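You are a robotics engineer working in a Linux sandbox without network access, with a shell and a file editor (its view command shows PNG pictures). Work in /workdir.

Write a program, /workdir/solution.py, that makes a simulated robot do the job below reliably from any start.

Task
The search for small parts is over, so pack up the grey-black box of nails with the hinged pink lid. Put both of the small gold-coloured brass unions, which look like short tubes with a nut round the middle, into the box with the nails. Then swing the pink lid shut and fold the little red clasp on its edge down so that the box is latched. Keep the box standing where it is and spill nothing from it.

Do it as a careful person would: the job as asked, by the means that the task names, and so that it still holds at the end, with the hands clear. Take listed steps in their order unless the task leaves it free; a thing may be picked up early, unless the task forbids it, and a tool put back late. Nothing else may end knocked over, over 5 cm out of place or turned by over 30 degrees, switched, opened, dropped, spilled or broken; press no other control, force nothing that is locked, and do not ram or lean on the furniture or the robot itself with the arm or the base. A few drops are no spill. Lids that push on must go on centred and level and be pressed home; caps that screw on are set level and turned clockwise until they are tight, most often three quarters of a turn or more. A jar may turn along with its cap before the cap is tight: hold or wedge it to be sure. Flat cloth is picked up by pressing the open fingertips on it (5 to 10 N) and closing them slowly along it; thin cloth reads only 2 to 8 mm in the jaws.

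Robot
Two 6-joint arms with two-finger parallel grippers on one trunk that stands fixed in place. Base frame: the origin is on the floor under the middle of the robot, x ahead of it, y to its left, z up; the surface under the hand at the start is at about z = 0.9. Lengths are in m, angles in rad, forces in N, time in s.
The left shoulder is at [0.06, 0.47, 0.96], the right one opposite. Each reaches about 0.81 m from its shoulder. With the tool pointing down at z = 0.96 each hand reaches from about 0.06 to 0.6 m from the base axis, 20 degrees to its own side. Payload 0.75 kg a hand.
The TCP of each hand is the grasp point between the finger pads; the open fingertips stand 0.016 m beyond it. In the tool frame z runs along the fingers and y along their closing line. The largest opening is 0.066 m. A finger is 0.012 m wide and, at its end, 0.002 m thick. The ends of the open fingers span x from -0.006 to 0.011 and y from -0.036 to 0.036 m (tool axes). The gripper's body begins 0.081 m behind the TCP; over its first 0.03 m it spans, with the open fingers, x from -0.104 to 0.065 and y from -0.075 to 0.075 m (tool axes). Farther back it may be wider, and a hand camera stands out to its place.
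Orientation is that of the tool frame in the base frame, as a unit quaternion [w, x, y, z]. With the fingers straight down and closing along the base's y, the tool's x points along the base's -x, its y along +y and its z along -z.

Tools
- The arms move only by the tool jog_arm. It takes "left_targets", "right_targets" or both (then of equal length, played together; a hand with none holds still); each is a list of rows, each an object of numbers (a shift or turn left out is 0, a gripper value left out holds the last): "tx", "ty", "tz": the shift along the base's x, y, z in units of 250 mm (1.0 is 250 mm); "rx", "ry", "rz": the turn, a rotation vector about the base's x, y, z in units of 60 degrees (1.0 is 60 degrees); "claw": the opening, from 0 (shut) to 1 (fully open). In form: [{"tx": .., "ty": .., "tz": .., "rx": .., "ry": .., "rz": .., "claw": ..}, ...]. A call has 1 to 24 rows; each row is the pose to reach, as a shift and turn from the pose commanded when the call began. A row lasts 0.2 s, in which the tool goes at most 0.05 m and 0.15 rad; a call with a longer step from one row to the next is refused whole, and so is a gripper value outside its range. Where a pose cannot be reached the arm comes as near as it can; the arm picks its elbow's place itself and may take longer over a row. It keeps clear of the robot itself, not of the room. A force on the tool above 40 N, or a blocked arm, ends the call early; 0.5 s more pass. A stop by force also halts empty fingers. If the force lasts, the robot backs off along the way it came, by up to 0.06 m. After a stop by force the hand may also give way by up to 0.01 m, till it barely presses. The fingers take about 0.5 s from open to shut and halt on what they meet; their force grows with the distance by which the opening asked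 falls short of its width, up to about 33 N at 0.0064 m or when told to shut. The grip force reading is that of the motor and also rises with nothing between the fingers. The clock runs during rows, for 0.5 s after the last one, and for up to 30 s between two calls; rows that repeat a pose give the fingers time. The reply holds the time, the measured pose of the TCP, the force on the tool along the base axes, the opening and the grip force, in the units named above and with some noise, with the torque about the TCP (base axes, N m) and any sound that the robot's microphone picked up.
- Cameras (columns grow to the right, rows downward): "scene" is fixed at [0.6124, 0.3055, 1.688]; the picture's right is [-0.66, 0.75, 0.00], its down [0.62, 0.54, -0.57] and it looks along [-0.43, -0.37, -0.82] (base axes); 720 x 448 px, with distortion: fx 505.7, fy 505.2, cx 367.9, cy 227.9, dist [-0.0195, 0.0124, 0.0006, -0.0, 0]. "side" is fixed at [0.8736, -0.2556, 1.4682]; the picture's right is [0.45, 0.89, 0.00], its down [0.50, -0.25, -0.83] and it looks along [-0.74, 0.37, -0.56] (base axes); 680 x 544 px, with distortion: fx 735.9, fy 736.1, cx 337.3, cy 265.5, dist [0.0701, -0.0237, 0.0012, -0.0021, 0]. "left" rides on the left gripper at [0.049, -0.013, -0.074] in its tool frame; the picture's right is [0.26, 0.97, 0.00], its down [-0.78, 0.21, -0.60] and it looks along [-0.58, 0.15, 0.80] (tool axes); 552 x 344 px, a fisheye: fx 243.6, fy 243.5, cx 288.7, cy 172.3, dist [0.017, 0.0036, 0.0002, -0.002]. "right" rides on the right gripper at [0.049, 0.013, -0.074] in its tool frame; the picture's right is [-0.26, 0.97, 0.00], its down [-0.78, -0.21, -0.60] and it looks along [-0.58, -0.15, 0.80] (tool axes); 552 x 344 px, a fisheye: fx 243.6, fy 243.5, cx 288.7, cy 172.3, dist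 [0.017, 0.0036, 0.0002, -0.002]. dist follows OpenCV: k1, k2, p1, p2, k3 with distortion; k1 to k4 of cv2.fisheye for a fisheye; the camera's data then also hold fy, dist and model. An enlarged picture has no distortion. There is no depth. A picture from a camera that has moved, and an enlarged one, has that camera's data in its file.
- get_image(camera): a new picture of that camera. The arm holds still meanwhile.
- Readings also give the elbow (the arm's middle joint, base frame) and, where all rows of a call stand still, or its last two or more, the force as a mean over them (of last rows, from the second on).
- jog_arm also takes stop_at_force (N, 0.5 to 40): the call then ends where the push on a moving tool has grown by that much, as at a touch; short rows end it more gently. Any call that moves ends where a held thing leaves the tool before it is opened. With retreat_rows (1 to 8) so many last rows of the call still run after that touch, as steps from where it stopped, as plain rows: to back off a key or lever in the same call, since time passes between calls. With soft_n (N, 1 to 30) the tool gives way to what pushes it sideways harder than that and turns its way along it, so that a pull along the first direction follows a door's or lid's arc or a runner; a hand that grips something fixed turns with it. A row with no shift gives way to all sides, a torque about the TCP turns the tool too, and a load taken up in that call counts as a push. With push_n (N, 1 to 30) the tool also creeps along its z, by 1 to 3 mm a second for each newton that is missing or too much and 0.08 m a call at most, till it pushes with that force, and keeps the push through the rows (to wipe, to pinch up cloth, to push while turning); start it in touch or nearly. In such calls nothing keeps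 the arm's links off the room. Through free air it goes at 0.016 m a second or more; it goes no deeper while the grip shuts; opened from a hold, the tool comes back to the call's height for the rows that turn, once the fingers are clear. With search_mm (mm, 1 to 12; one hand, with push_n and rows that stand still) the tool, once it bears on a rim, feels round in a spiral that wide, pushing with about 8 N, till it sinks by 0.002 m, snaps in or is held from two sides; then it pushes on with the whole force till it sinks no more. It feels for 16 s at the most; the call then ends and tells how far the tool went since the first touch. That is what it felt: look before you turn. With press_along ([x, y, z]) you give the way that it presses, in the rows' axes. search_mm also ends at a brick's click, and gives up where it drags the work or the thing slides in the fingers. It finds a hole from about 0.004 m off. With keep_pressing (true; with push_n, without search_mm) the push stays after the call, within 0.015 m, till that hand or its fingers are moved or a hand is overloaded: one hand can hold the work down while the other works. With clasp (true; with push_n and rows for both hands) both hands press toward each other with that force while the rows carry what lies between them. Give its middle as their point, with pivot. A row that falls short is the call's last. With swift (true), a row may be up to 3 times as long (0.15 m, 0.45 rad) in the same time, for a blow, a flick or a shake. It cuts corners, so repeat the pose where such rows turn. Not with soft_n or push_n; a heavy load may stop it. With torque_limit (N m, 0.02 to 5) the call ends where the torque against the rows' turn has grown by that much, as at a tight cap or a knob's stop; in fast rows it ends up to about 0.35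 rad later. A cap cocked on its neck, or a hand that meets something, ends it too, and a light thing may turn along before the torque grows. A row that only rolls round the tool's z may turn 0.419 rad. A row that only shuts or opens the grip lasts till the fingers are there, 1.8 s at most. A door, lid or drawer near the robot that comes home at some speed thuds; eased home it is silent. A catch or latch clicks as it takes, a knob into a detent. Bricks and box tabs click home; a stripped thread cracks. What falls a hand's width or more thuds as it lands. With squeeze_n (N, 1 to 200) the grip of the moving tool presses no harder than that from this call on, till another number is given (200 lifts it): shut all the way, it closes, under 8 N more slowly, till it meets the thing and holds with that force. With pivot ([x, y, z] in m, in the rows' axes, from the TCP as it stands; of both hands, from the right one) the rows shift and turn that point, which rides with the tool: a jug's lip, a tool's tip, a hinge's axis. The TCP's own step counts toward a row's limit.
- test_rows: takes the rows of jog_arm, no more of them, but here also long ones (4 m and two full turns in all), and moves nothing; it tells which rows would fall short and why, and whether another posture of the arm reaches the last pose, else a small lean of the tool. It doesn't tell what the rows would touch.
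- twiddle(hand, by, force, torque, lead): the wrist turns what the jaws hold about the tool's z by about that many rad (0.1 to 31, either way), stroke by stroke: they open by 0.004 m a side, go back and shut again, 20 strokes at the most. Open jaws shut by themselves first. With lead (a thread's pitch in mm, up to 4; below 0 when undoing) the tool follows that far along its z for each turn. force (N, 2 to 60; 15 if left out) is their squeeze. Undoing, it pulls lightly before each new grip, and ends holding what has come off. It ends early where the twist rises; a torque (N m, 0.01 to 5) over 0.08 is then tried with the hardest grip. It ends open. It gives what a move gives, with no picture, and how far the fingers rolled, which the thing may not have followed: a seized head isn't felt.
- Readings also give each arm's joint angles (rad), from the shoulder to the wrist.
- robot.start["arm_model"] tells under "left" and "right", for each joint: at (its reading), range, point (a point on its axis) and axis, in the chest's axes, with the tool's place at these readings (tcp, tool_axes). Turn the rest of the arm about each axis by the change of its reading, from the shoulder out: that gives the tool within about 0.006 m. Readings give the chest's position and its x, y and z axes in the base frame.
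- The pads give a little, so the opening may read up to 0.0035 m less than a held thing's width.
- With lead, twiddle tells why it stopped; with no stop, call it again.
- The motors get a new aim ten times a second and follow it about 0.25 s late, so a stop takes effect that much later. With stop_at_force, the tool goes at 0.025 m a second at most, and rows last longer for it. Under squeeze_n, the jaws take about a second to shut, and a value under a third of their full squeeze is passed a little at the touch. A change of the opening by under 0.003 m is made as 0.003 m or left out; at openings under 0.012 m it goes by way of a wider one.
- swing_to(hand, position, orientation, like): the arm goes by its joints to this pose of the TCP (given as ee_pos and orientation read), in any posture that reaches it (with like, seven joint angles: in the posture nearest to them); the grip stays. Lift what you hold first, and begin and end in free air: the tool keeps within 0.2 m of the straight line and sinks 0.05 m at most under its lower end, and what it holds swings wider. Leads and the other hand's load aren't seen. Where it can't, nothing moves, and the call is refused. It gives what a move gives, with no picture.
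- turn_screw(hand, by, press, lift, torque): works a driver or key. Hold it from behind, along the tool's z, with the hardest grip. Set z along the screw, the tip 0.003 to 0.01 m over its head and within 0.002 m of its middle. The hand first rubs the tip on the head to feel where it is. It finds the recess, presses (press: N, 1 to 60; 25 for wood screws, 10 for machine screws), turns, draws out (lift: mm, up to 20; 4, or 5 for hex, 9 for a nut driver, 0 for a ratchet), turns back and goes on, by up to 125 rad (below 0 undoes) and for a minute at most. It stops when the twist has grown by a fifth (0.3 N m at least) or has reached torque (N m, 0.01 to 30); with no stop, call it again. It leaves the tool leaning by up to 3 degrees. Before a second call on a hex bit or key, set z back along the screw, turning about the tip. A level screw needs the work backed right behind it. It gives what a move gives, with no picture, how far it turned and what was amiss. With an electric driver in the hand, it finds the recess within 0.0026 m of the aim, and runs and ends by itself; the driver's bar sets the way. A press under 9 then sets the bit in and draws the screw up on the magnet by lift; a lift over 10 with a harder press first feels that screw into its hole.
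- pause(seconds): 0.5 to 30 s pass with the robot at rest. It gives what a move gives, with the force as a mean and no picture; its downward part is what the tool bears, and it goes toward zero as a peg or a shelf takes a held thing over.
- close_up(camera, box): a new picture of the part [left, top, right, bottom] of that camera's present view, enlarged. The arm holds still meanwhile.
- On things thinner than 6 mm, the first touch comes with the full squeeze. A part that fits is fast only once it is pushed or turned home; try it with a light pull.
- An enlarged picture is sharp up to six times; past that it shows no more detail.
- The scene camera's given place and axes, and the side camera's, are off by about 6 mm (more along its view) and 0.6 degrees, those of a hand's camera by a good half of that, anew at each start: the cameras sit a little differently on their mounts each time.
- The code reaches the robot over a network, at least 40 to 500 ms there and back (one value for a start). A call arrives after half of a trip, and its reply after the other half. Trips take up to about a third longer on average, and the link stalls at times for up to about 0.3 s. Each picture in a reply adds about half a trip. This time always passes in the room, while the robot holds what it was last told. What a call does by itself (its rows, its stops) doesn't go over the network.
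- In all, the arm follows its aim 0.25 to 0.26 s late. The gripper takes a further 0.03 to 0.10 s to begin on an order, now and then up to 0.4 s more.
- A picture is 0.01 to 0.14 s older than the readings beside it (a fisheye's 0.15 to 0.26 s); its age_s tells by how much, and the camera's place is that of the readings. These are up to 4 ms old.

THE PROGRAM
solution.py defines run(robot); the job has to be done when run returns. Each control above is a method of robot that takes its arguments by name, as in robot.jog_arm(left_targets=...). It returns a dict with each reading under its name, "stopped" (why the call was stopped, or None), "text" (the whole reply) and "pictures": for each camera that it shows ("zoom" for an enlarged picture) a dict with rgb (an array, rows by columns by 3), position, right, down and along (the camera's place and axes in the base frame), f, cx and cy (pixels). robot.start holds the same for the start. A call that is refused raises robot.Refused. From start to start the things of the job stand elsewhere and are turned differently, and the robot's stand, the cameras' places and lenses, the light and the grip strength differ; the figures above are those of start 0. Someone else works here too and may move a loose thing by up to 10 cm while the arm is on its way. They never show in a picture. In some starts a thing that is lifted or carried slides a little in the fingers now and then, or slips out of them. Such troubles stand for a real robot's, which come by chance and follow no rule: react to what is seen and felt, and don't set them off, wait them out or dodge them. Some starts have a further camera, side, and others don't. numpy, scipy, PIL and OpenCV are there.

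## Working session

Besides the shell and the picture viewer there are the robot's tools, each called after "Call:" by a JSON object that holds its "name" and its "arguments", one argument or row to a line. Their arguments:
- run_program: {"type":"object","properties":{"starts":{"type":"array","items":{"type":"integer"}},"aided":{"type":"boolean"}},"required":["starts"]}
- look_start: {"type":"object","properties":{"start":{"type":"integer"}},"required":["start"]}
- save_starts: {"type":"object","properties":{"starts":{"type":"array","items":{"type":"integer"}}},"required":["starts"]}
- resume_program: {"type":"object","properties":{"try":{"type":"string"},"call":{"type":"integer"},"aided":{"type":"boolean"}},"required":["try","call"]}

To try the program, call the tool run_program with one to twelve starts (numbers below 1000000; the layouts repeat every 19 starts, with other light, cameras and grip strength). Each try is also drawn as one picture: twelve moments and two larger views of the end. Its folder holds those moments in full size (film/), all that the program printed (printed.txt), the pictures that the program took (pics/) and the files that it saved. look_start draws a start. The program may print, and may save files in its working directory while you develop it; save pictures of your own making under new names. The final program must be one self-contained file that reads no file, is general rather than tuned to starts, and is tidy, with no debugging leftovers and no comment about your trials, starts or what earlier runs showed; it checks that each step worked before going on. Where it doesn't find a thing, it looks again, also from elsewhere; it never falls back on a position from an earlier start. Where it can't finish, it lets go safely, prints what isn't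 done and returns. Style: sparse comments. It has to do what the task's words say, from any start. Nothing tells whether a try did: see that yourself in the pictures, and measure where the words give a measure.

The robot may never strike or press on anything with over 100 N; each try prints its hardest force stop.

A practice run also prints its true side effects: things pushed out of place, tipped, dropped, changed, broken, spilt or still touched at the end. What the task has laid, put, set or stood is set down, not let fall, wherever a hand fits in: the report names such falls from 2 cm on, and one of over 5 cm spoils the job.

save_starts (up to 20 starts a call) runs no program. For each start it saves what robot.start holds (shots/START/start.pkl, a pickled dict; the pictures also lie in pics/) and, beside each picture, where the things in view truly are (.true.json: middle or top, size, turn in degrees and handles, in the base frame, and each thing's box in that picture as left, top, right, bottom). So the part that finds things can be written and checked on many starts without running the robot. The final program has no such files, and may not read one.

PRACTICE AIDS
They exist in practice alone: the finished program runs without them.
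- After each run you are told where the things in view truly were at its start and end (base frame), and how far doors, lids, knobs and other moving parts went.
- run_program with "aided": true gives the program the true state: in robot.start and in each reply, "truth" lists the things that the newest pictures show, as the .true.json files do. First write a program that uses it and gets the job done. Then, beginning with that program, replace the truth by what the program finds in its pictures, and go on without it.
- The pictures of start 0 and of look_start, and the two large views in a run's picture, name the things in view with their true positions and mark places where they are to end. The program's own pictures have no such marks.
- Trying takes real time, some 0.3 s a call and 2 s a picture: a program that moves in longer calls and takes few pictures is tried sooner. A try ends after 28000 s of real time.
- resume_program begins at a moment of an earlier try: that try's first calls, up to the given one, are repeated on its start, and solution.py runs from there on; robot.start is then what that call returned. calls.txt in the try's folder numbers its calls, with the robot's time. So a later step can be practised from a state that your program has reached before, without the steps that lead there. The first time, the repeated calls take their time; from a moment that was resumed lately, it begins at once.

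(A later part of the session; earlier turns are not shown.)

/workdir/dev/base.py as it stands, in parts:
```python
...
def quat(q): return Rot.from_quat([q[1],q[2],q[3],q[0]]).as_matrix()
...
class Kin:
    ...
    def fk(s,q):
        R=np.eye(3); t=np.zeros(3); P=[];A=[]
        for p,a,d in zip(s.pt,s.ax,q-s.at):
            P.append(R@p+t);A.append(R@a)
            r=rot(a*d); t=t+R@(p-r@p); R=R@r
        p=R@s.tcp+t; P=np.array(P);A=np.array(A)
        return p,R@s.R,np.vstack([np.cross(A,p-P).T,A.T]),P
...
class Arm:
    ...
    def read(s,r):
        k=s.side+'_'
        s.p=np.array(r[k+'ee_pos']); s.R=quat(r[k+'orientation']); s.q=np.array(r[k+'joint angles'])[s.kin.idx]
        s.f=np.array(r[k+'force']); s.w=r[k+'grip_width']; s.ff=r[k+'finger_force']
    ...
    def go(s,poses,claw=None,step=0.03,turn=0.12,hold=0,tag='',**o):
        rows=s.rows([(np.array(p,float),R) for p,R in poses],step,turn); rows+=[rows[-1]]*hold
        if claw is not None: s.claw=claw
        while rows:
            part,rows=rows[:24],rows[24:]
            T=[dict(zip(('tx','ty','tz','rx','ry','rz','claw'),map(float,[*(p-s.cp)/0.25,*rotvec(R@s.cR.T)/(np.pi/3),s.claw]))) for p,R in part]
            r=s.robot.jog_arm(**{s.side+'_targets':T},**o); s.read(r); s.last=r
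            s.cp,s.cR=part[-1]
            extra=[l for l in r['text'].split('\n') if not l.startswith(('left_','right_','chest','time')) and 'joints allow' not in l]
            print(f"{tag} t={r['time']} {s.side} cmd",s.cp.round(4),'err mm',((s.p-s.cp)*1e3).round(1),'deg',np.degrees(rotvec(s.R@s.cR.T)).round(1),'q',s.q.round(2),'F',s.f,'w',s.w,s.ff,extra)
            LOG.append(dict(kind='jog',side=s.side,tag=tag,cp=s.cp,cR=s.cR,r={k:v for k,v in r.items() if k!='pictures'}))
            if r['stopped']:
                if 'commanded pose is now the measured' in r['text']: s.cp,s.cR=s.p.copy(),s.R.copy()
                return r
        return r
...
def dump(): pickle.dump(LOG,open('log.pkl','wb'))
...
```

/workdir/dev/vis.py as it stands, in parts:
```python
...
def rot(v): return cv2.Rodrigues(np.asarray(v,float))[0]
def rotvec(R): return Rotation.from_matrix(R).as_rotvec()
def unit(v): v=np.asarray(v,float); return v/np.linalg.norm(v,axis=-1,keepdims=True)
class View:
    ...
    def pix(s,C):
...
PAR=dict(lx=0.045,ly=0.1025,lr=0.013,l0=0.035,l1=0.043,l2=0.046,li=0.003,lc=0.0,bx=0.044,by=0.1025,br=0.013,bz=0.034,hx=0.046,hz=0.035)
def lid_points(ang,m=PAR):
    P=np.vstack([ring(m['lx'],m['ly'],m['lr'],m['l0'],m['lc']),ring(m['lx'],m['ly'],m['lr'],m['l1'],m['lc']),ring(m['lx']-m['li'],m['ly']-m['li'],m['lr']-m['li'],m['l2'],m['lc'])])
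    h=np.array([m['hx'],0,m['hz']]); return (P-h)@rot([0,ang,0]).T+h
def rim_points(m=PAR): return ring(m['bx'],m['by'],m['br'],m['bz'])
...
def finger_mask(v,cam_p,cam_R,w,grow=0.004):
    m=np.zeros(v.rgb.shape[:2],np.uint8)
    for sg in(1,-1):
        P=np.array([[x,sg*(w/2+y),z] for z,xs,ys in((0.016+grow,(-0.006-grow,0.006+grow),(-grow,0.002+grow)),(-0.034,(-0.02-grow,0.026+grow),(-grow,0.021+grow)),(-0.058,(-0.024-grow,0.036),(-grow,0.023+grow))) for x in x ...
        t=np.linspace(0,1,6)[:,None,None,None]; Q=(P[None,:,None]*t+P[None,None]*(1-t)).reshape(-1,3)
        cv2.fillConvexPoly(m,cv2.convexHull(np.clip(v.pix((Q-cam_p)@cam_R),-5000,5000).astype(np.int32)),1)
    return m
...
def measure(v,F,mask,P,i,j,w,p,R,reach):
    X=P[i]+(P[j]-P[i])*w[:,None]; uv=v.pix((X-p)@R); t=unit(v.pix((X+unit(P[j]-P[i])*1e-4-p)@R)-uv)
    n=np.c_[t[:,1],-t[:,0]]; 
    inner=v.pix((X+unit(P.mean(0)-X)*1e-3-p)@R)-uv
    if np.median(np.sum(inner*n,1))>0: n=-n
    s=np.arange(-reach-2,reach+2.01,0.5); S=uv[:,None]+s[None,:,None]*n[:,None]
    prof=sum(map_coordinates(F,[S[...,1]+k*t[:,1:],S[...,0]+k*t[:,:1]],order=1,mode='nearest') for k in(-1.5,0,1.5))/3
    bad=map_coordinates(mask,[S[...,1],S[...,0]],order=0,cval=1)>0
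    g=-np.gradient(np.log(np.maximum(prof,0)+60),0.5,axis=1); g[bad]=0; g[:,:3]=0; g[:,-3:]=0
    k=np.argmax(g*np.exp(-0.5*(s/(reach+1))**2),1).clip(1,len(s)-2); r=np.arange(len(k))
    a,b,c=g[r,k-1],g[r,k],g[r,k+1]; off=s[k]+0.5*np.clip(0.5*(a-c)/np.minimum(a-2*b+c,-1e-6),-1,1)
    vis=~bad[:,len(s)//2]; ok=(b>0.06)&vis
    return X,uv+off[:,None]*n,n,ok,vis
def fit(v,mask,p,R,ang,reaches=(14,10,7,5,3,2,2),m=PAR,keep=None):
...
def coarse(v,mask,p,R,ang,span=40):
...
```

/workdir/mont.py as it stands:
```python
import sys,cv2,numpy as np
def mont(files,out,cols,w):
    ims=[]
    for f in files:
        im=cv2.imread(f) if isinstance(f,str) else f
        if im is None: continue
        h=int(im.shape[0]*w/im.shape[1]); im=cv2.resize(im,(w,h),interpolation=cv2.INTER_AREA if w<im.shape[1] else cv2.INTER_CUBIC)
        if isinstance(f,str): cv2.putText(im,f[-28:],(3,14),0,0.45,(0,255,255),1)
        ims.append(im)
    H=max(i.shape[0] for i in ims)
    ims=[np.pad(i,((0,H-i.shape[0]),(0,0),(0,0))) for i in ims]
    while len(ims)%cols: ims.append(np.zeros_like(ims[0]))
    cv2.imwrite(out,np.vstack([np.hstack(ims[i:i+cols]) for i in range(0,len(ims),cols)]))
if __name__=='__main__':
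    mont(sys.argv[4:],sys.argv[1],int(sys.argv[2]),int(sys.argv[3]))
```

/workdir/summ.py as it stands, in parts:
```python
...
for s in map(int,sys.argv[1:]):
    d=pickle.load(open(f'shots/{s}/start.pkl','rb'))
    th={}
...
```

View /workdir/v/a.png

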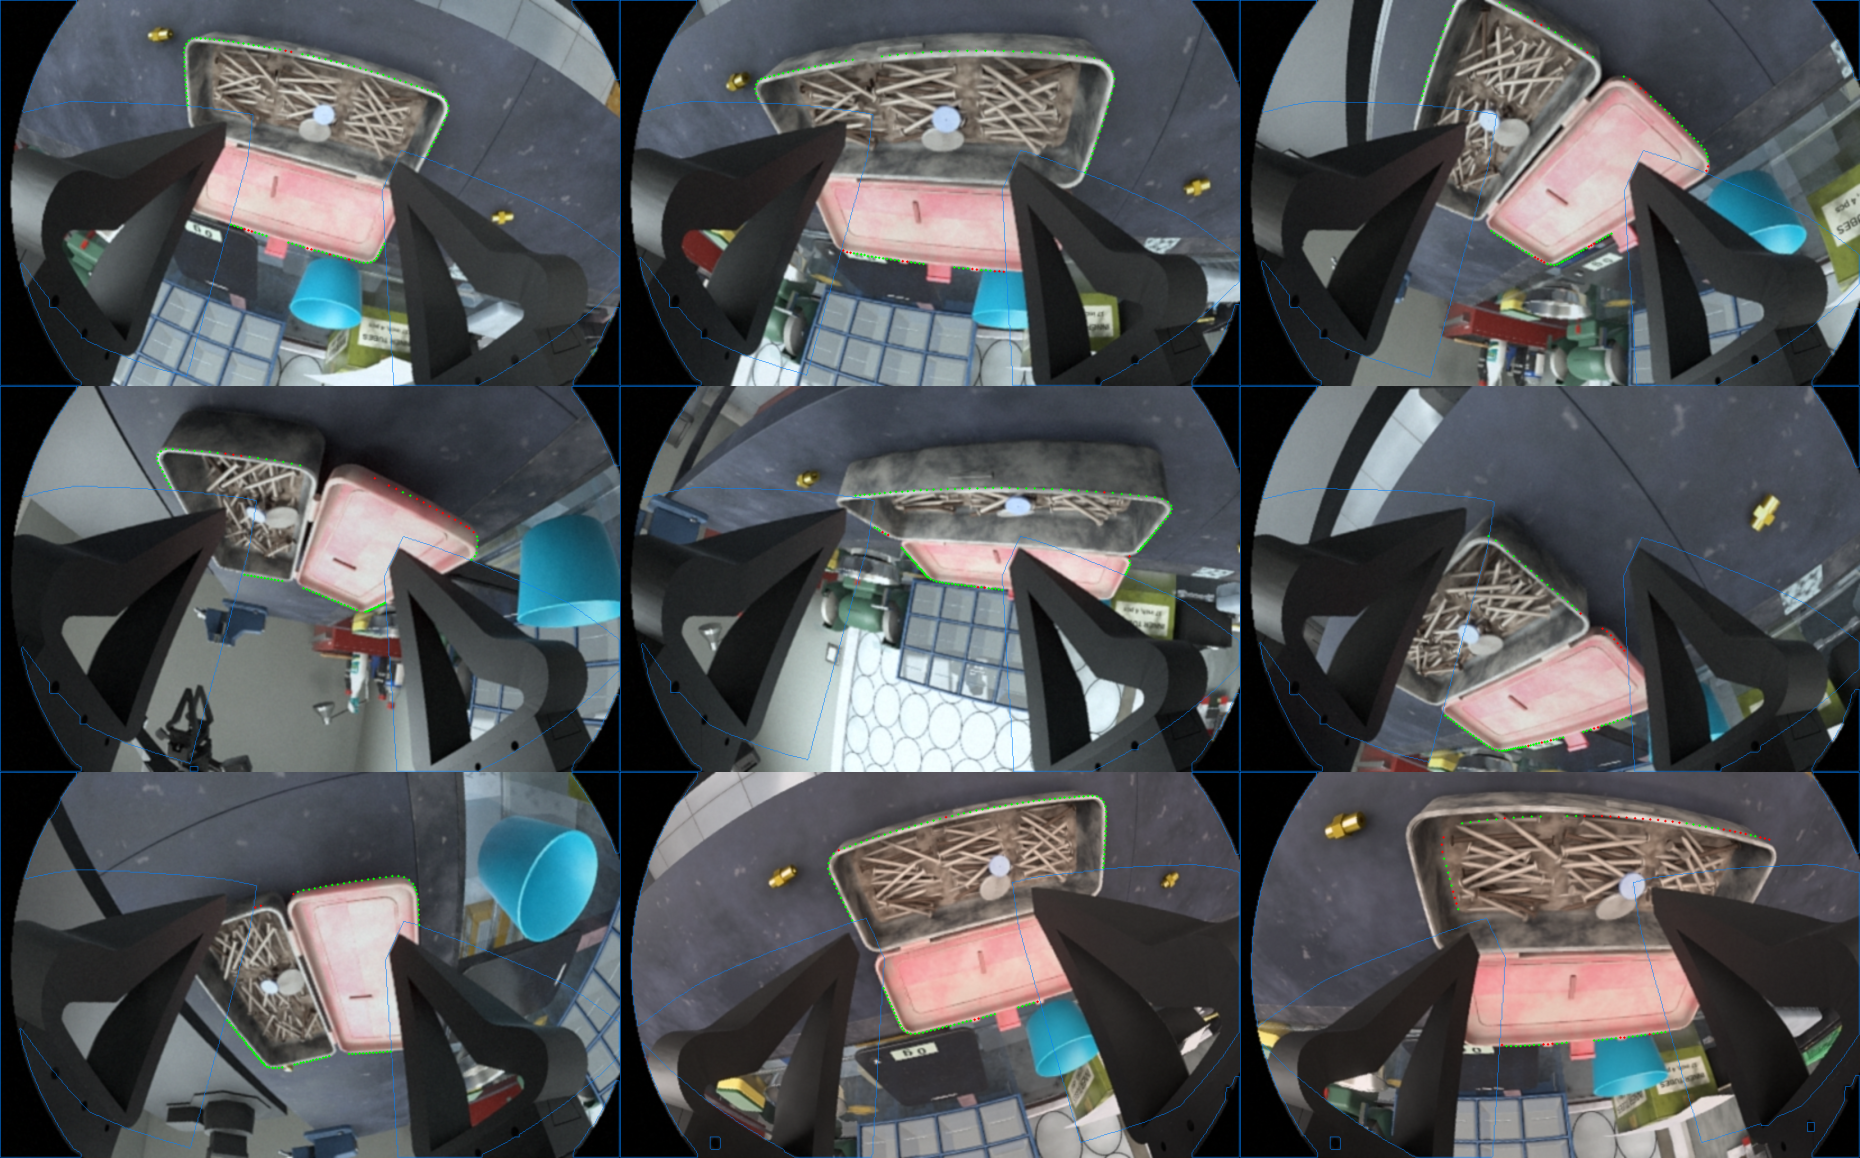

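```bash
cd /workdir; python3 - <<'E'
s=open('dev/vis.py').read()
s=s.replace("g=-np.gradient(np.log(np.maximum(prof,0)+60),0.5,axis=1)","g=-np.gradient(prof,0.5,axis=1)/200")
s=s.replace("ok=(b>0.06)&vis","ok=(b>0.04)&vis")
open('dev/vis.py','w').write(s)
E
cat > dev/t5.py <<'E'
import sys; sys.path.insert(0,'dev'); sys.path.insert(0,'.')
from base import Kin,pickle
from vis import *
import json
from PIL import Image
np.set_printoptions(suppress=True,linewidth=220,precision=1)
fits=pickle.load(open('dev/fits.pkl','rb'))
A=np.radians(166); V=[]
for o in fits:
    v=o['v']; tp,tR=o['pose']; cp=tR.T@(v.p-tp); cR=tR.T@v.R
    mask=finger_mask(v,cp,cR,0.066); mask|=cv2.dilate((cv2.blur(v.rgb.max(2),(5,5))<8).astype(np.uint8),np.ones((7,7)))
    if o['fit']['good']>0.72*o['fit']['seen']: V.append([v,mask,o['fit']['p'],o['fit']['R'],A,1])
def load(f):
    p=json.load(open(f[:-4]+'.json')); p['rgb']=np.array(Image.open(f).convert('RGB')); return View(p)
def yawR(d): return rot([0,0,np.radians(d)])
for f,B,yaw,ang in [('runs/002_start0/pics/001_zoom.png',[.36,-.03,.9],0,A),('runs/002_start0/pics/002_zoom.png',[.36,-.03,.9],0,A),('runs/003_start0/pics/023_zoom.png',[.36,-.03,.9],0,A),('runs/003_start0/pics/024_zoom.png',[.36,-.03,.9],0,A),
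     ('runs/003_start0/pics/004_zoom.png',[.36,-.03,.9],0,A),('runs/003_start0/pics/045_zoom.png',[.353,-.018,.9],3,0),('runs/004_start0/pics/059_right.png',[.353,-.018,.9],3,0)]:
    v=load(f); Y=yawR(yaw); p=Y.T@(v.p-B); R=Y.T@v.R; mask=np.zeros(v.rgb.shape[:2],np.uint8)
    R=coarse(v,mask,p,R,ang,60); r=fit(v,mask,p,R,ang,(25,20,14,10,7,5,3,2)); print(f,r['good'],r['seen'])
    V.append([v,mask,r['p'],r['R'],ang,1])
m=dict(PAR); names=[k for k in m if k not in('by','bz','hz','hx')]
for it in range(5):
    H=np.eye(len(names))/0.003**2; g=np.array([m[k]-PAR[k] for k in names])/0.003**2; tot=[]
    for w in V:
        v,mask,p,R,ang,_=w; r=fit(v,mask,p,R,ang,(4,3,2,2),m); w[2],w[3]=p,R=r['p'],r['R']; tot.append(r['good']/r['seen'])
        def res(m,p,R):
            o=[]
            for name,i,j,ww,X,uv,n,_ in r['obs']:
                P=lid_points(ang,m) if name=='lid' else rim_points(m); X=P[i]+(P[j]-P[i])*ww[:,None]; o.append(np.sum((v.pix((X-p)@R)-uv)*n,1))
            return np.concatenate(o)
        e=res(m,p,R); W=1/(1+(e/0.8)**2)**2/0.5
        Jp=np.column_stack([(res(m,p+d,R)-e)/1e-5 for d in np.eye(3)*1e-5]+[(res(m,p,rot(d)@R)-e)/1e-5 for d in np.eye(3)*1e-5])
        Jm=np.column_stack([(res({**m,k:m[k]+1e-5},p,R)-e)/1e-5 for k in names])
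        Hpp=Jp.T@(Jp*W[:,None])+np.diag([1/0.015**2]*3+[1/0.07**2]*3); Hmp=Jm.T@(Jp*W[:,None]); Kk=Hmp@np.linalg.inv(Hpp)
        H+=Jm.T@(Jm*W[:,None])-Kk@Hmp.T; g+=Jm.T@(W*e)-Kk@(Jp.T@(W*e))
    d=-np.linalg.solve(H,g)
    for k,x in zip(names,d): m[k]+=x
    print(np.mean(tot).round(3),{k:round(float(x)*1e3,1) for k,x in m.items()})
print(dict(zip(names,(np.sqrt(np.diag(np.linalg.inv(H)))*1e3).round(2).tolist())))
pickle.dump(m,open('dev/par.pkl','wb'))
E
python3 dev/t5.py
```

```text
runs/002_start0/pics/001_zoom.png 154 180
runs/002_start0/pics/002_zoom.png 145 182
runs/003_start0/pics/023_zoom.png 157 182
runs/003_start0/pics/024_zoom.png 154 180
runs/003_start0/pics/004_zoom.png 132 169
runs/003_start0/pics/045_zoom.png 107 147
runs/004_start0/pics/059_right.png 128 146
0.881 {'lx': 44.4, 'ly': 103.0, 'lr': 12.9, 'l0': 36.4, 'l1': 44.5, 'l2': 46.6, 'li': 2.4, 'lc': 0.8, 'bx': 44.2, 'by': 102.5, 'br': 12.7, 'bz': 34.0, 'hx': 46.0, 'hz': 35.0}
0.91 {'lx': 44.2, 'ly': 103.1, 'lr': 12.6, 'l0': 36.9, 'l1': 45.6, 'l2': 47.1, 'li': 1.8, 'lc': 1.3, 'bx': 44.5, 'by': 102.5, 'br': 12.7, 'bz': 34.0, 'hx': 46.0, 'hz': 35.0}
0.925 {'lx': 43.9, 'ly': 103.1, 'lr': 12.2, 'l0': 37.0, 'l1': 46.7, 'l2': 48.2, 'li': 1.9, 'lc': 1.3, 'bx': 44.6, 'by': 102.5, 'br': 12.6, 'bz': 34.0, 'hx': 46.0, 'hz': 35.0}
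0.931 {'lx': 43.8, 'ly': 103.1, 'lr': 12.3, 'l0': 37.0, 'l1': 47.0, 'l2': 48.3, 'li': 1.5, 'lc': 1.2, 'bx': 44.7, 'by': 102.5, 'br': 12.5, 'bz': 34.0, 'hx': 46.0, 'hz': 35.0}
0.938 {'lx': 43.8, 'ly': 103.0, 'lr': 12.3, 'l0': 36.9, 'l1': 47.2, 'l2': 48.0, 'li': 0.7, 'lc': 1.3, 'bx': 44.7, 'by': 102.5, 'br': 12.5, 'bz': 34.0, 'hx': 46.0, 'hz': 35.0}
{'lx': 0.16, 'ly': 0.06, 'lr': 0.16, 'l0': 0.11, 'l1': 0.12, 'l2': 1.01, 'li': 1.22, 'lc': 0.31, 'bx': 0.29, 'br': 0.1}
```

```bash
cd /workdir; sed -i 's/^PAR=.*/PAR=dict(lx=0.044,ly=0.103,lr=0.0123,l0=0.0368,l1=0.0468,l2=0.048,li=0.0012,lc=0.0012,bx=0.0446,by=0.1025,br=0.0125,bz=0.034,hx=0.046,hz=0.035)/' dev/vis.py; cat > dev/t6.py <<'E'
import sys; sys.path.insert(0,'dev'); sys.path.insert(0,'.')
from base import Kin,pickle
from vis import *
from scipy.optimize import least_squares
np.set_printoptions(suppress=True,linewidth=220,precision=1)
A=np.radians(166); out={}
for run,B in [('008_start0',[0.36,-0.03,0.9]),('008_start4',[0.4095,-0.08,0.9]),('008_start13',[0.36,-0.03,0.9])]:
    log=pickle.load(open(f'runs/{run}/log.pkl','rb')); st=log[0]['r']
    for side in('left','right'):
        k=Kin(st,side); dp=np.zeros(3); dR=np.eye(3); D=[]; prev=k.at; dirs=np.zeros(6)
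        for e in log:
            if e['kind']=='jog' and e['side']==side:
                q=np.array(e['r'][side+'_joint angles'])[k.idx]; dirs=np.where(np.abs(q-prev)>0.004,np.sign(q-prev),dirs); prev=q
            if e['kind']!='pic' or 'pose' not in e or e['cam']!=side: continue
            v=View(e['pic']); tp,tR=e['pose']; cp=tR.T@(v.p-tp); cR=tR.T@v.R
            mask=finger_mask(v,cp,cR,0.066); mask|=cv2.dilate((cv2.blur(v.rgb.max(2),(5,5))<8).astype(np.uint8),np.ones((7,7)))
            R0=dR@tR; p0=tp+dp+R0@cp-B; R0=R0@cR
            c=[fit(v,mask,p0,R0,A),fit(v,mask,p0,R0,A,(7,5,3,2,2)),fit(v,mask,p0,coarse(v,mask,p0,R0,A),A)]; r=max([x for x in c if x],key=lambda r:r['good'])
            if r['good']<0.8*r['seen']: print('weak',run,side,r['good'],r['seen']); continue
            Rt=r['R']@cR.T; pt=r['p']+B-Rt@cp; dp=pt-tp; dR=Rt@tR.T
            D.append(dict(q=e['q'],tp=tp,tR=tR,cp=cp,cR=cR,p=r['p']+B,R=r['R'],cov=r['cov'],dirs=dirs.copy(),tag=e['tag'],dp=dp,dR=dR))
        out[run,side]=(k,D)
        if run!='008_start4':
            print(run,side)
            for d in D[:11]: print('  ',d['tag'][0],d['dp']*1e3,np.degrees(rotvec(d['dR'])),'tool',d['tR'].T@d['dp']*1e3,d['tR'].T@np.degrees(rotvec(d['dR'])),d['dirs'].astype(int))
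pickle.dump(out,open('dev/err.pkl','wb'))
E
python3 dev/t6.py
```

```text
008_start0 left
   v [-2.5 -0.4  0.2] [-0.5 -1.5 -1.9] tool [ 2.5 -0.5 -0.4] [ 0.6 -1.2  2. ] [ 1  1 -1  1  1  1]
   w [-2.6 -0.1  0.1] [-0.6 -1.6 -1.8] tool [ 2.6 -0.2 -0.3] [ 0.7 -1.3  2.1] [ 1  1 -1  1 -1 -1]
   w [-3.  -0.5  1.3] [-0.9 -1.7 -2.1] tool [ 2.9 -0.5 -1.5] [ 1.2 -1.4  2.2] [-1  1  1 -1  1  1]
   w [-3.3 -0.   0.1] [-0.5 -1.6 -2.1] tool [ 3.2  0.1 -0.5] [ 0.9 -1.4  2.2] [-1  1 -1 -1 -1 -1]
   w [-2.6  0.4 -0.2] [-0.9 -1.6 -2. ] tool [2.6 0.4 0.1] [ 0.9 -1.3  2.2] [-1 -1  1  1  1 -1]
   v [-1.5 -0.4  0.8] [-0.5 -1.8 -2.4] tool [ 1.1 -1.  -1.1] [ 0.5 -1.6  2.5] [ 1 -1  1 -1 -1 -1]
   v [ 1.6 -1.7 -0.4] [ 0.1 -3.2 -1.8] tool [-2.   0.9  1. ] [-2.5 -1.   2.5] [-1 -1  1  1  1 -1]
   v [ 1.7 -2.1 -1.8] [ 0.6 -4.1 -0.6] tool [-0.6  1.9  2.7] [-2.9  0.7  2.9] [-1 -1  1  1 -1 -1]
   w [ 2.2 -2.5 -2.3] [ 0.6 -3.9 -0.6] tool [-0.5  2.5  3.3] [-2.7  0.8  2.8] [-1 -1  1  1  1 -1]
   w [ 3.1 -2.9 -2.1] [ 0.5 -3.8 -0.9] tool [-1.   3.3  3.1] [-2.6  0.8  2.9] [ 1  1  1  1  1 -1]
   w [ 2.1 -2.  -2.2] [ 0.6 -3.8 -0.6] tool [-0.2  2.2  2.9] [-2.6  0.6  2.8] [-1 -1 -1  1  1  1]
weak 008_start0 right 76 105
weak 008_start0 right 71 107
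weak 008_start0 right 75 126
weak 008_start0 right 65 101
weak 008_start0 right 66 105
008_start0 right
   v [ 7.8 -5.3 -8. ] [-1.8 -0.   1.2] tool [-6.9 -6.5  7.9] [ 1.7  0.2 -1.4] [ 1  1 -1 -1 -1  1]
   w [ 7.7 -4.9 -8.3] [-2.  -0.   1.1] tool [-6.6 -7.1  7.7] [ 1.9  0.3 -1.3] [ 1  1 -1  1 -1 -1]
   w [ 7.9 -5.4 -8. ] [-1.8  0.   1.2] tool [-7.3 -6.2  8. ] [ 1.7  0.1 -1.4] [-1  1  1 -1  1  1]
   w [ 7.6 -5.3 -8.2] [-1.8  0.   1.3] tool [-7.2 -6.3  7.9] [ 1.7  0.1 -1.4] [-1 -1  1 -1 -1  1]
   w [ 8.5 -5.4 -7.8] [-1.7 -0.2  1.2] tool [-7.9 -6.8  7.3] [ 1.7  0.1 -1.2] [ 1 -1  1  1  1 -1]
   v [ 8.3 -3.4 -7. ] [-2.   0.1  1.3] tool [-4.9 -6.5  8. ] [ 1.5  0.9 -1.6] [ 1 -1  1 -1 -1 -1]
   v [ 2.   0.5 -9. ] [-2.   0.7  1.6] tool [ 1.3 -2.1  8.9] [-0.3  2.2 -1.5] [-1 -1 -1  1  1 -1]
   v [-3.9  6.  -7.5] [-1.7  0.6  2.6] tool [-0.   3.6  9.7] [-2.1  1.8 -1.6] [-1 -1  1  1 -1 -1]
   w [-3.4  6.7 -7.9] [-1.7  0.8  2.8] tool [-0.2  3.5 10.3] [-2.3  1.7 -1.7] [-1 -1 -1  1 -1 -1]
   w [-4.1  6.7 -7.4] [-1.7  0.6  2.7] tool [-0.3  4.1 10. ] [-2.2  1.6 -1.6] [-1  1  1  1  1 -1]
   w [-4.1  6.  -7.8] [-1.8  0.6  2.4] tool [-0.4  4.   9.8] [-2.1  1.6 -1.6] [ 1 -1 -1 -1 -1 -1]
008_start13 left
   v [-6.3 -6.  -2.8] [-3.   0.5 -1.9] tool [ 6.5 -5.6  3. ] [3.1 0.7 1.5] [-1  1 -1  1  1  1]
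   w [-6.5 -5.8 -2.7] [-3.1  0.5 -1.7] tool [ 6.6 -5.3  3.3] [3.2 0.7 1.4] [-1  1 -1  1 -1  1]
   w [-6.4 -5.1 -3.6] [-3.2  0.4 -1.9] tool [ 7.1 -4.3  3.4] [3.4 0.8 1.5] [-1 -1  1 -1  1  1]
   w [-6.4 -5.4 -3.7] [-3.1  0.5 -2. ] tool [ 7.1 -4.6  3.4] [3.2 0.8 1.5] [-1 -1 -1 -1  1 -1]
   w [-6.5 -5.5 -3.1] [-3.2  0.6 -1.7] tool [ 6.5 -5.2  3.5] [3.3 0.7 1.5] [-1 -1  1  1  1 -1]
   v [-6.1 -5.1 -2.7] [-2.7  0.6 -1.6] tool [ 5.  -6.4  2.1] [ 3.1 -0.2  0.9] [ 1 -1  1 -1 -1 -1]
   v [-5.6 -4.4 -1.3] [-2.2 -0.9 -1. ] tool [-1.5 -6.8  2.1] [ 0.3 -2.4  1.1] [-1 -1  1  1  1 -1]
   v [-2.4 -2.1  0.3] [-1.7 -2.6  1.3] tool [-1.9 -2.4  1.2] [-2.9 -1.7  0.7] [-1 -1  1  1 -1 -1]
   w [-1.5 -2.6  0.3] [-1.8 -2.4  1.1] tool [-2.2 -1.4  1.5] [-2.5 -1.8  0.8] [-1 -1  1  1  1 -1]
   w [-1.3 -2.9 -0.1] [-1.7 -2.3  0.7] tool [-2.4 -1.   1.9] [-2.3 -1.5  0.9] [ 1  1 -1  1  1 -1]
   w [-2.  -2.4  0.2] [-1.7 -2.5  1.1] tool [-1.9 -2.   1.4] [-2.7 -1.7  0.8] [-1 -1 -1  1  1  1]
008_start13 right
   v [-3.7 11.1  0.8] [ 2.4 -1.7 -3.8] tool [ 3.6 11.2  0.4] [-2.  -2.3  3.7] [ 1  1 -1 -1 -1  1]
   w [-4.1 11.4  2. ] [ 2.3 -1.3 -4. ] tool [ 3.6 11.7  0.3] [-1.8 -2.3  3.8] [ 1  1 -1  1 -1 -1]
   w [-3.6 11.4  0.5] [ 2.3 -2.  -3.7] tool [ 3.7 11.4  0.3] [-2.  -2.3  3.7] [-1  1  1 -1  1  1]
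   w [-3.6 11.1  1.4] [ 2.4 -1.7 -3.7] tool [ 4.3 10.9  0. ] [-2.1 -2.2  3.7] [-1 -1  1 -1 -1  1]
   w [-3.2 12.   0.2] [ 2.1 -1.8 -3.9] tool [ 2.3 12.2  1. ] [-1.8 -2.4  3.8] [ 1 -1  1  1  1 -1]
   v [-5.4 11.9  2.7] [ 2.8 -1.6 -3.4] tool [ 1.  13.2 -1.7] [-1.2 -2.7  3.7] [ 1 -1  1 -1 -1 -1]
   v [-5.5  8.8  1.5] [ 1.9 -2.2 -4.4] tool [-6.2  8.4  0.6] [ 2.5 -2.7  3.7] [-1 -1  1  1  1 -1]
   v [-3.5  2.5  0.5] [ 0.1 -0.6 -5.2] tool [-2.2  3.5  1.3] [ 3.7 -0.3  3.7] [-1 -1  1  1 -1 -1]
   w [-4.   2.3  0.5] [ 0.3 -0.5 -5.2] tool [-2.1  4.   1. ] [ 3.7 -0.2  3.7] [-1 -1 -1  1 -1 -1]
   w [-3.5  2.   0.5] [ 0.2 -0.3 -5.1] tool [-1.9  3.5  0.9] [ 3.6 -0.1  3.6] [ 1 -1  1  1  1 -1]
   w [-3.5  2.7  0.3] [ 0.4 -0.5 -5. ] tool [-2.6  3.3  1.4] [ 3.5 -0.1  3.7] [ 1 -1 -1 -1 -1 -1]
```

```bash
cd /workdir; cat > dev/t7.py <<'E'
import sys; sys.path.insert(0,'dev'); sys.path.insert(0,'.')
from base import Kin,pickle
from vis import *
from scipy.optimize import least_squares
np.set_printoptions(suppress=True,linewidth=220,precision=1)
out=pickle.load(open('dev/err.pkl','rb'))
def grav(k,q):
    p,R,J,P=k.fk(q); ax=J[3:].T; g=np.array([0,0,-9.81])
    ms=[(0.8,(P[1]+P[2])/2,1),(0.7,(P[2]+P[4])/2,2),(0.8,p-0.12*R[:,2]-0.01*R[:,0],5)]
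    return np.array([sum(np.cross(c-P[j],m*g)@ax[j] for m,c,l in ms if j<=l) for j in range(6)])
for mode in(0,1,2):
  for key,(k,D) in out.items():
    G=[grav(k,d['q']) for d in D]
    def pred(x,d,g):
        dq=x[:6]+(mode>0)*x[12:18]*g+(mode>1)*x[18:24]*np.tanh(g/0.05)
        a,A=k.fk(d['q'])[:2]; b,B=k.fk(d['q']+dq)[:2]
        R=B@A.T@d['tR']; p=d['tp']+b-a
        return p+R@(d['cp']+x[6:9]),R@rot(x[9:12])@d['cR'],p,R
    def res(x):
        o=[x/np.array([.03]*6+[.003]*3+[.005]*3+[.01,.005,.005,.02,.02,.02]+[.01]*6)]
        for d,g in zip(D,G):
            p,R=pred(x,d,g)[:2]; C=d['cov']/4+np.diag([.0004**2]*3+[.002**2]*3)
            o.append(np.linalg.solve(np.linalg.cholesky(C),np.r_[p-d['p'],rotvec(R@d['R'].T)]))
        return np.concatenate(o)
    x=least_squares(res,np.zeros(24),x_scale=0.01).x
    E=[]
    for d,g in zip(D,G):
        p,R,tp,tR=pred(x,d,g); tip=R.T@(tp+0.05*tR[:,2]-p); E.append(np.r_[(p+R@tip-d['p']-d['R']@tip)*1e3,np.degrees(rotvec(R@d['R'].T))])
    print(mode,key[0][4:],key[1][0],'rms',np.sqrt(np.mean(np.square(E),0)),'off',np.degrees(x[:6]),'cam',x[6:9]*1e3,np.degrees(x[9:12]),*( ('flex',x[13:18]*1e3) if mode else ()),*(('bl',x[19:]*1e3) if mode>1 else ()))
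E
python3 dev/t7.py
```

```text
0 start0 l rms [0.8 0.8 0.5 0.2 0.2 0.1] off [ 0.7 -1.   0.9 -1.1 -1.9 -1.5] cam [1.3 2.8 4.2] [-0.7  0.5  0. ]
0 start0 r rms [0.6 0.4 0.9 0.1 0.2 0.1] off [ 0.1  0.4 -0.4 -1.4  1.7 -1. ] cam [-5.8 -1.6  6.8] [-0.6  0.1 -0. ]
0 start4 l rms [0.7 0.5 0.8 0.1 0.1 0.1] off [-0.6 -1.3  1.4  2.7 -1.6  0.5] cam [ 3.5 -0.  -5. ] [-0.4  0.2 -0. ]
0 start4 r rms [0.6 0.6 0.6 0.2 0.2 0.1] off [-0.8  0.2 -0.3  1.4  1.5  1.1] cam [-3.9 -1.5  3.9] [-0.3 -0.1  0. ]
0 start13 l rms [0.9 1.1 1.1 0.3 0.3 0.1] off [-0.1 -1.9  2.3  1.8 -3.  -1.6] cam [ 2.  -1.6  8. ] [-0.2  0.4  0.1]
0 start13 r rms [1.2 0.9 1.1 0.3 0.3 0.3] off [ 1.  -0.9  1.4 -0.6 -3.4  4.6] cam [0.8 5.1 0.2] [ 0.8 -0.3  0.1]
1 start0 l rms [0.7 0.6 0.4 0.2 0.2 0.1] off [ 0.7 -1.2  0.5 -1.  -1.9 -1.5] cam [1.  2.9 4.4] [-0.6  0.4  0. ] flex [ 0.5  1.9 13.7 15.5  5.7]
1 start0 r rms [0.6 0.3 0.6 0.1 0.1 0.1] off [ 0.   2.2 -0.9 -1.4  1.6 -1.1] cam [-5.9 -1.1  6.9] [-0.6  0.2 -0. ] flex [-5.   2.3 -6.3 18.7 -6. ]
1 start4 l rms [0.6 0.3 0.6 0.1 0.1 0.1] off [-0.6 -2.2  1.7  2.8 -1.7  0.5] cam [ 2.1 -0.2 -5. ] [-0.4 -0.1 -0. ] flex [ 1.7 -0.1 15.4 -0.9  0.2]
1 start4 r rms [0.6 0.5 0.6 0.2 0.2 0.1] off [-0.8  0.1  0.4  1.4  1.6  1.1] cam [-4.2 -1.6  3.9] [-0.3 -0.2  0. ] flex [  0.1  -3.4   9.4   4.8 -12. ]
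1 start13 l rms [0.9 1.  0.6 0.3 0.2 0.2] off [-0.1 -3.3  2.7  1.8 -2.9 -1.6] cam [ 2.  -1.5  8.1] [-0.1  0.3  0.1] flex [ 3.6 -2.5 16.   3.1 13.1]
1 start13 r rms [1.2 0.9 0.9 0.3 0.3 0.3] off [ 1.  -1.8  1.  -0.5 -3.5  4.6] cam [0.9 5.2 0.1] [ 0.8 -0.3  0.1] flex [ 2.7  2.1  5.   9.4 17.3]
2 start0 l rms [0.7 0.7 0.4 0.2 0.2 0.2] off [ 0.7 -1.   0.5 -1.  -1.9 -1.5] cam [0.7 2.9 4.3] [-0.6  0.3  0. ] flex [ 0.3  1.5  9.8 18.   1.5] bl [-2.   1.   2.2 -1.   7.2]
2 start0 r rms [0.6 0.3 0.6 0.1 0.1 0.1] off [ 0.   2.  -0.7 -1.4  1.3 -1. ] cam [-6.3 -1.1  7. ] [-0.5  0.1 -0. ] flex [-5.3  1.9 -8.3 23.5 -1.6] bl [ 4.  -1.3  3.1  4.9 -8.2]
2 start4 l rms [0.5 0.3 0.6 0.1 0.1 0.1] off [-0.6 -2.   1.6  2.8 -1.4  0.4] cam [ 2.  -0.2 -5. ] [-0.4 -0.2 -0. ] flex [ 1.8 -0.2  8.3  0.8  0.2] bl [-3.9  3.1  2.9 -4.3  1.1]
2 start4 r rms [0.5 0.5 0.6 0.2 0.2 0.1] off [-0.8  0.2  0.3  1.4  1.6  1.2] cam [-4.3 -1.6  3.9] [-0.3 -0.2  0. ] flex [-0.  -2.9  4.7 12.2 -2.6] bl [  0.3   0.5   1.6  -1.5 -12.9]
2 start13 l rms [0.9 1.  0.6 0.3 0.2 0.2] off [-0.1 -3.   2.5  1.8 -2.6 -1.6] cam [ 2.  -1.6  8.1] [-0.1  0.3  0.1] flex [ 3.7 -2.7 19.   3.8  3.5] bl [-5.7  4.8 -0.6 -4.3 17.2]
2 start13 r rms [1.2 0.9 0.9 0.3 0.3 0.4] off [ 1.  -1.7  0.8 -0.5 -3.4  4.5] cam [1.3 5.2 0. ] [ 0.8 -0.3  0.1] flex [ 3.1  1.8 11.   5.   3.2] bl [-3.3  1.6 -2.7  0.6 15.6]
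```

```bash
cd /workdir; cat > dev/t8.py <<'E'
import sys; sys.path.insert(0,'dev'); sys.path.insert(0,'.')
from base import Kin,pickle,quat
from vis import *
from mont import mont
np.set_printoptions(suppress=True,linewidth=220,precision=1)
F0=dict(xa=0.006,th=0.002,ux=0.30,uy=0.37,ix=0.25,iy=0.0,y0=0.0)
def edges(m,w):
    X=[];T=[];I=[]
    for sg in(1,-1):
        a=np.array([m['xa'],w/2+m['y0']+m['th'],0.016]); da=np.array([m['ux'],m['uy'],-1]); b=np.array([-0.006,w/2+m['y0'],0.016]); db=np.array([-m['ix'],m['iy'],-1]); c=np.array([m['xa'],w/2+m['y0'],0.016])
        for P,d,ts in((a,da,np.linspace(.002,.04,16)),(b,db,np.linspace(.002,.045,16)),(b,c-b,np.linspace(.15,.85,6))):
            for t in ts: X.append((P+d*t)*[1,sg,1]); T.append(unit(d)*[1,sg,1]); I.append(np.array([0.002,w/2+0.004,-0.004])*[1,sg,1])
    return np.array(X),np.array(T),np.array(I)
def ffit(v,cp,cR,w,m,start=None):
    G=cv2.GaussianBlur(np.log(v.rgb.astype(np.float32)+15),(0,0),0.8)
    X,T,I=edges(m,w); uv=v.pix((X-cp)@cR); t=unit(v.pix((X+T*1e-4-cp)@cR)-uv); n=np.c_[t[:,1],-t[:,0]]; n*=-np.sign(np.sum((v.pix((I-cp)@cR)-uv)*n,1))[:,None]
    gx=cv2.Sobel(G,cv2.CV_32F,1,0)/8; gy=cv2.Sobel(G,cv2.CV_32F,0,1)/8
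    if start is None:
        g=np.arange(-0.012,0.0121,0.001); D=np.stack(np.meshgrid(g,g,g),-1).reshape(-1,3)
        U=v.pix(((X[None]-cp-D[:,None])@cR).reshape(-1,3)).round().astype(int).reshape(len(D),len(X),2); x=U[...,0].clip(0,551); y=U[...,1].clip(0,343)
        bx,by=(cv2.GaussianBlur(a.mean(2),(0,0),1) for a in(gx,gy))
        s=np.clip(bx[y,x]*n[:,0]+by[y,x]*n[:,1],-0.02,0.05).mean(1); d=D[s.argmax()]
    else: d=start.copy()
    for reach in(4,3,2,2):
        uv=v.pix((X-cp-d)@cR); s=np.arange(-reach,reach+.01,0.25); S=uv[:,None]+s[None,:,None]*n[:,None]
        L=cv2.GaussianBlur(v.rgb.astype(np.float32).mean(2),(0,0),0.7)
        prof=sum(map_coordinates(L,[S[...,1]+k*t[:,1:],S[...,0]+k*t[:,:1]],order=3,mode='nearest') for k in(-1,0,1))/3
        g=np.gradient(prof,0.25,axis=1); k=g.argmax(1); ok=(g.max(1)>2.5)&(k>0)&(k<len(s)-1); tg=uv+s[k][:,None]*n
        for _ in range(3):
            res=lambda d:np.sum((v.pix((X-cp-d)@cR)-tg)*n,1); e=res(d); J=np.column_stack([(res(d+a)-e)/1e-5 for a in np.eye(3)*1e-5]); W=ok/(1+(e/0.8)**2)**2
            d=d-np.linalg.solve(J.T@(J*W[:,None])+np.eye(3),J.T@(W*e))
    return d,tg,n,W,e,J
V=[]
for s in range(20):
    st=pickle.load(open(f'shots/{s}/start.pkl','rb'))
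    for side in('left','right'):
        v=View(st['pictures'][side]); tp=np.array(st[side+'_ee_pos']); tR=quat(st[side+'_orientation']); V.append([v,tR.T@(v.p-tp),tR.T@v.R,st[side+'_grip_width'],None,(s,side)])
m=dict(F0); names=list(m)
for it in range(4):
    H=np.diag([1/.002**2,1/.001**2,100,100,100,400,1/.001**2]); g=H@np.array([m[k]-F0[k] for k in names]); good=[]
    for w in V:
        v,cp,cR,wd,d,_=w; d,tg,n,W,e,J=ffit(v,cp,cR,wd,m,None if it in(0,2) else d); w[4]=d; good.append((W>0.4).mean())
        res=lambda m:np.sum((v.pix((edges(m,wd)[0]-cp-d)@cR)-tg)*n,1); e=res(m); Jm=np.column_stack([(res({**m,k:m[k]+1e-5})-e)/1e-5 for k in names])
        Hp=J.T@(J*W[:,None])+np.eye(3)/0.004**2; Hm=Jm.T@(J*W[:,None]); K=Hm@np.linalg.inv(Hp); H+=Jm.T@(Jm*W[:,None])-K@Hm.T; g+=Jm.T@(W*e)-K@(J.T@(W*e)+d/0.004**2)
    for k,x in zip(names,-np.linalg.solve(H,g)): m[k]+=x
    print(np.mean(good).round(2),np.min(good).round(2),{k:round(float(x),4) for k,x in m.items()})
D=np.array([w[4] for w in V])*1e3; print('mean',D.mean(0),'sd',D.std(0),'max',np.abs(D).max(0))
for w in V:
    if w[5][0] in(0,4,13): print(w[5],w[4]*1e3,w[1]*1e3,np.degrees(rotvec(w[2])))
ims=[]
for i in np.argsort(good)[[0,1,2,20]]:
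    v,cp,cR,wd,d,_=V[i]; im=cv2.resize(v.rgb[90:,120:470,::-1],None,fx=3,fy=3,interpolation=cv2.INTER_CUBIC); im=np.clip(im*1.6,0,255).astype(np.uint8)
    for u in v.pix((edges(m,wd)[0]-cp-d)@cR): cv2.circle(im,tuple(((u-[120,90])*3+1).round().astype(int)),2,(0,255,0),-1)
    ims.append(im)
mont(ims,'v/a.png',2,700)
E
python3 dev/t8.py
```

```text
0.21 0.13 {'xa': 0.0077, 'th': 0.0021, 'ux': 0.2939, 'uy': 0.3782, 'ix': 0.2096, 'iy': -0.0067, 'y0': 0.0031}
0.2 0.0 {'xa': 0.0077, 'th': 0.0019, 'ux': 0.3013, 'uy': 0.3358, 'ix': 0.2279, 'iy': 0.009, 'y0': 0.0039}
0.34 0.29 {'xa': 0.0068, 'th': 0.0027, 'ux': 0.2825, 'uy': 0.3737, 'ix': 0.2838, 'iy': 0.0494, 'y0': 0.0028}
0.39 0.29 {'xa': 0.006, 'th': 0.0028, 'ux': 0.2724, 'uy': 0.39, 'ix': 0.3257, 'iy': 0.0783, 'y0': 0.0025}
mean [ 0.4 -0.5  2.2] sd [3.  2.1 4.6] max [6.5 6.  9.6]
(0, 'left') [2.2 4.  1. ] [ 49.3 -12.3 -73.3] [-31.2 -24.   72.4]
(0, 'right') [-1.9  0.7  8.2] [ 48.   12.6 -74.6] [-25.7 -33.3 100.7]
(4, 'left') [ 3.6  0.6 -7. ] [ 47.9 -11.6 -73.3] [-31.  -24.   72.5]
(4, 'right') [-1.7  0.8  5.2] [ 48.5  12.5 -74.8] [-25.6 -33.4 100.8]
(13, 'left') [ 3.1 -0.4  6.5] [ 47.4 -13.5 -73.7] [-31.1 -24.   72.5]
(13, 'right') [0.1 2.5 0.9] [ 48.9  13.3 -74.4] [-25.6 -33.5 100.8]
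```

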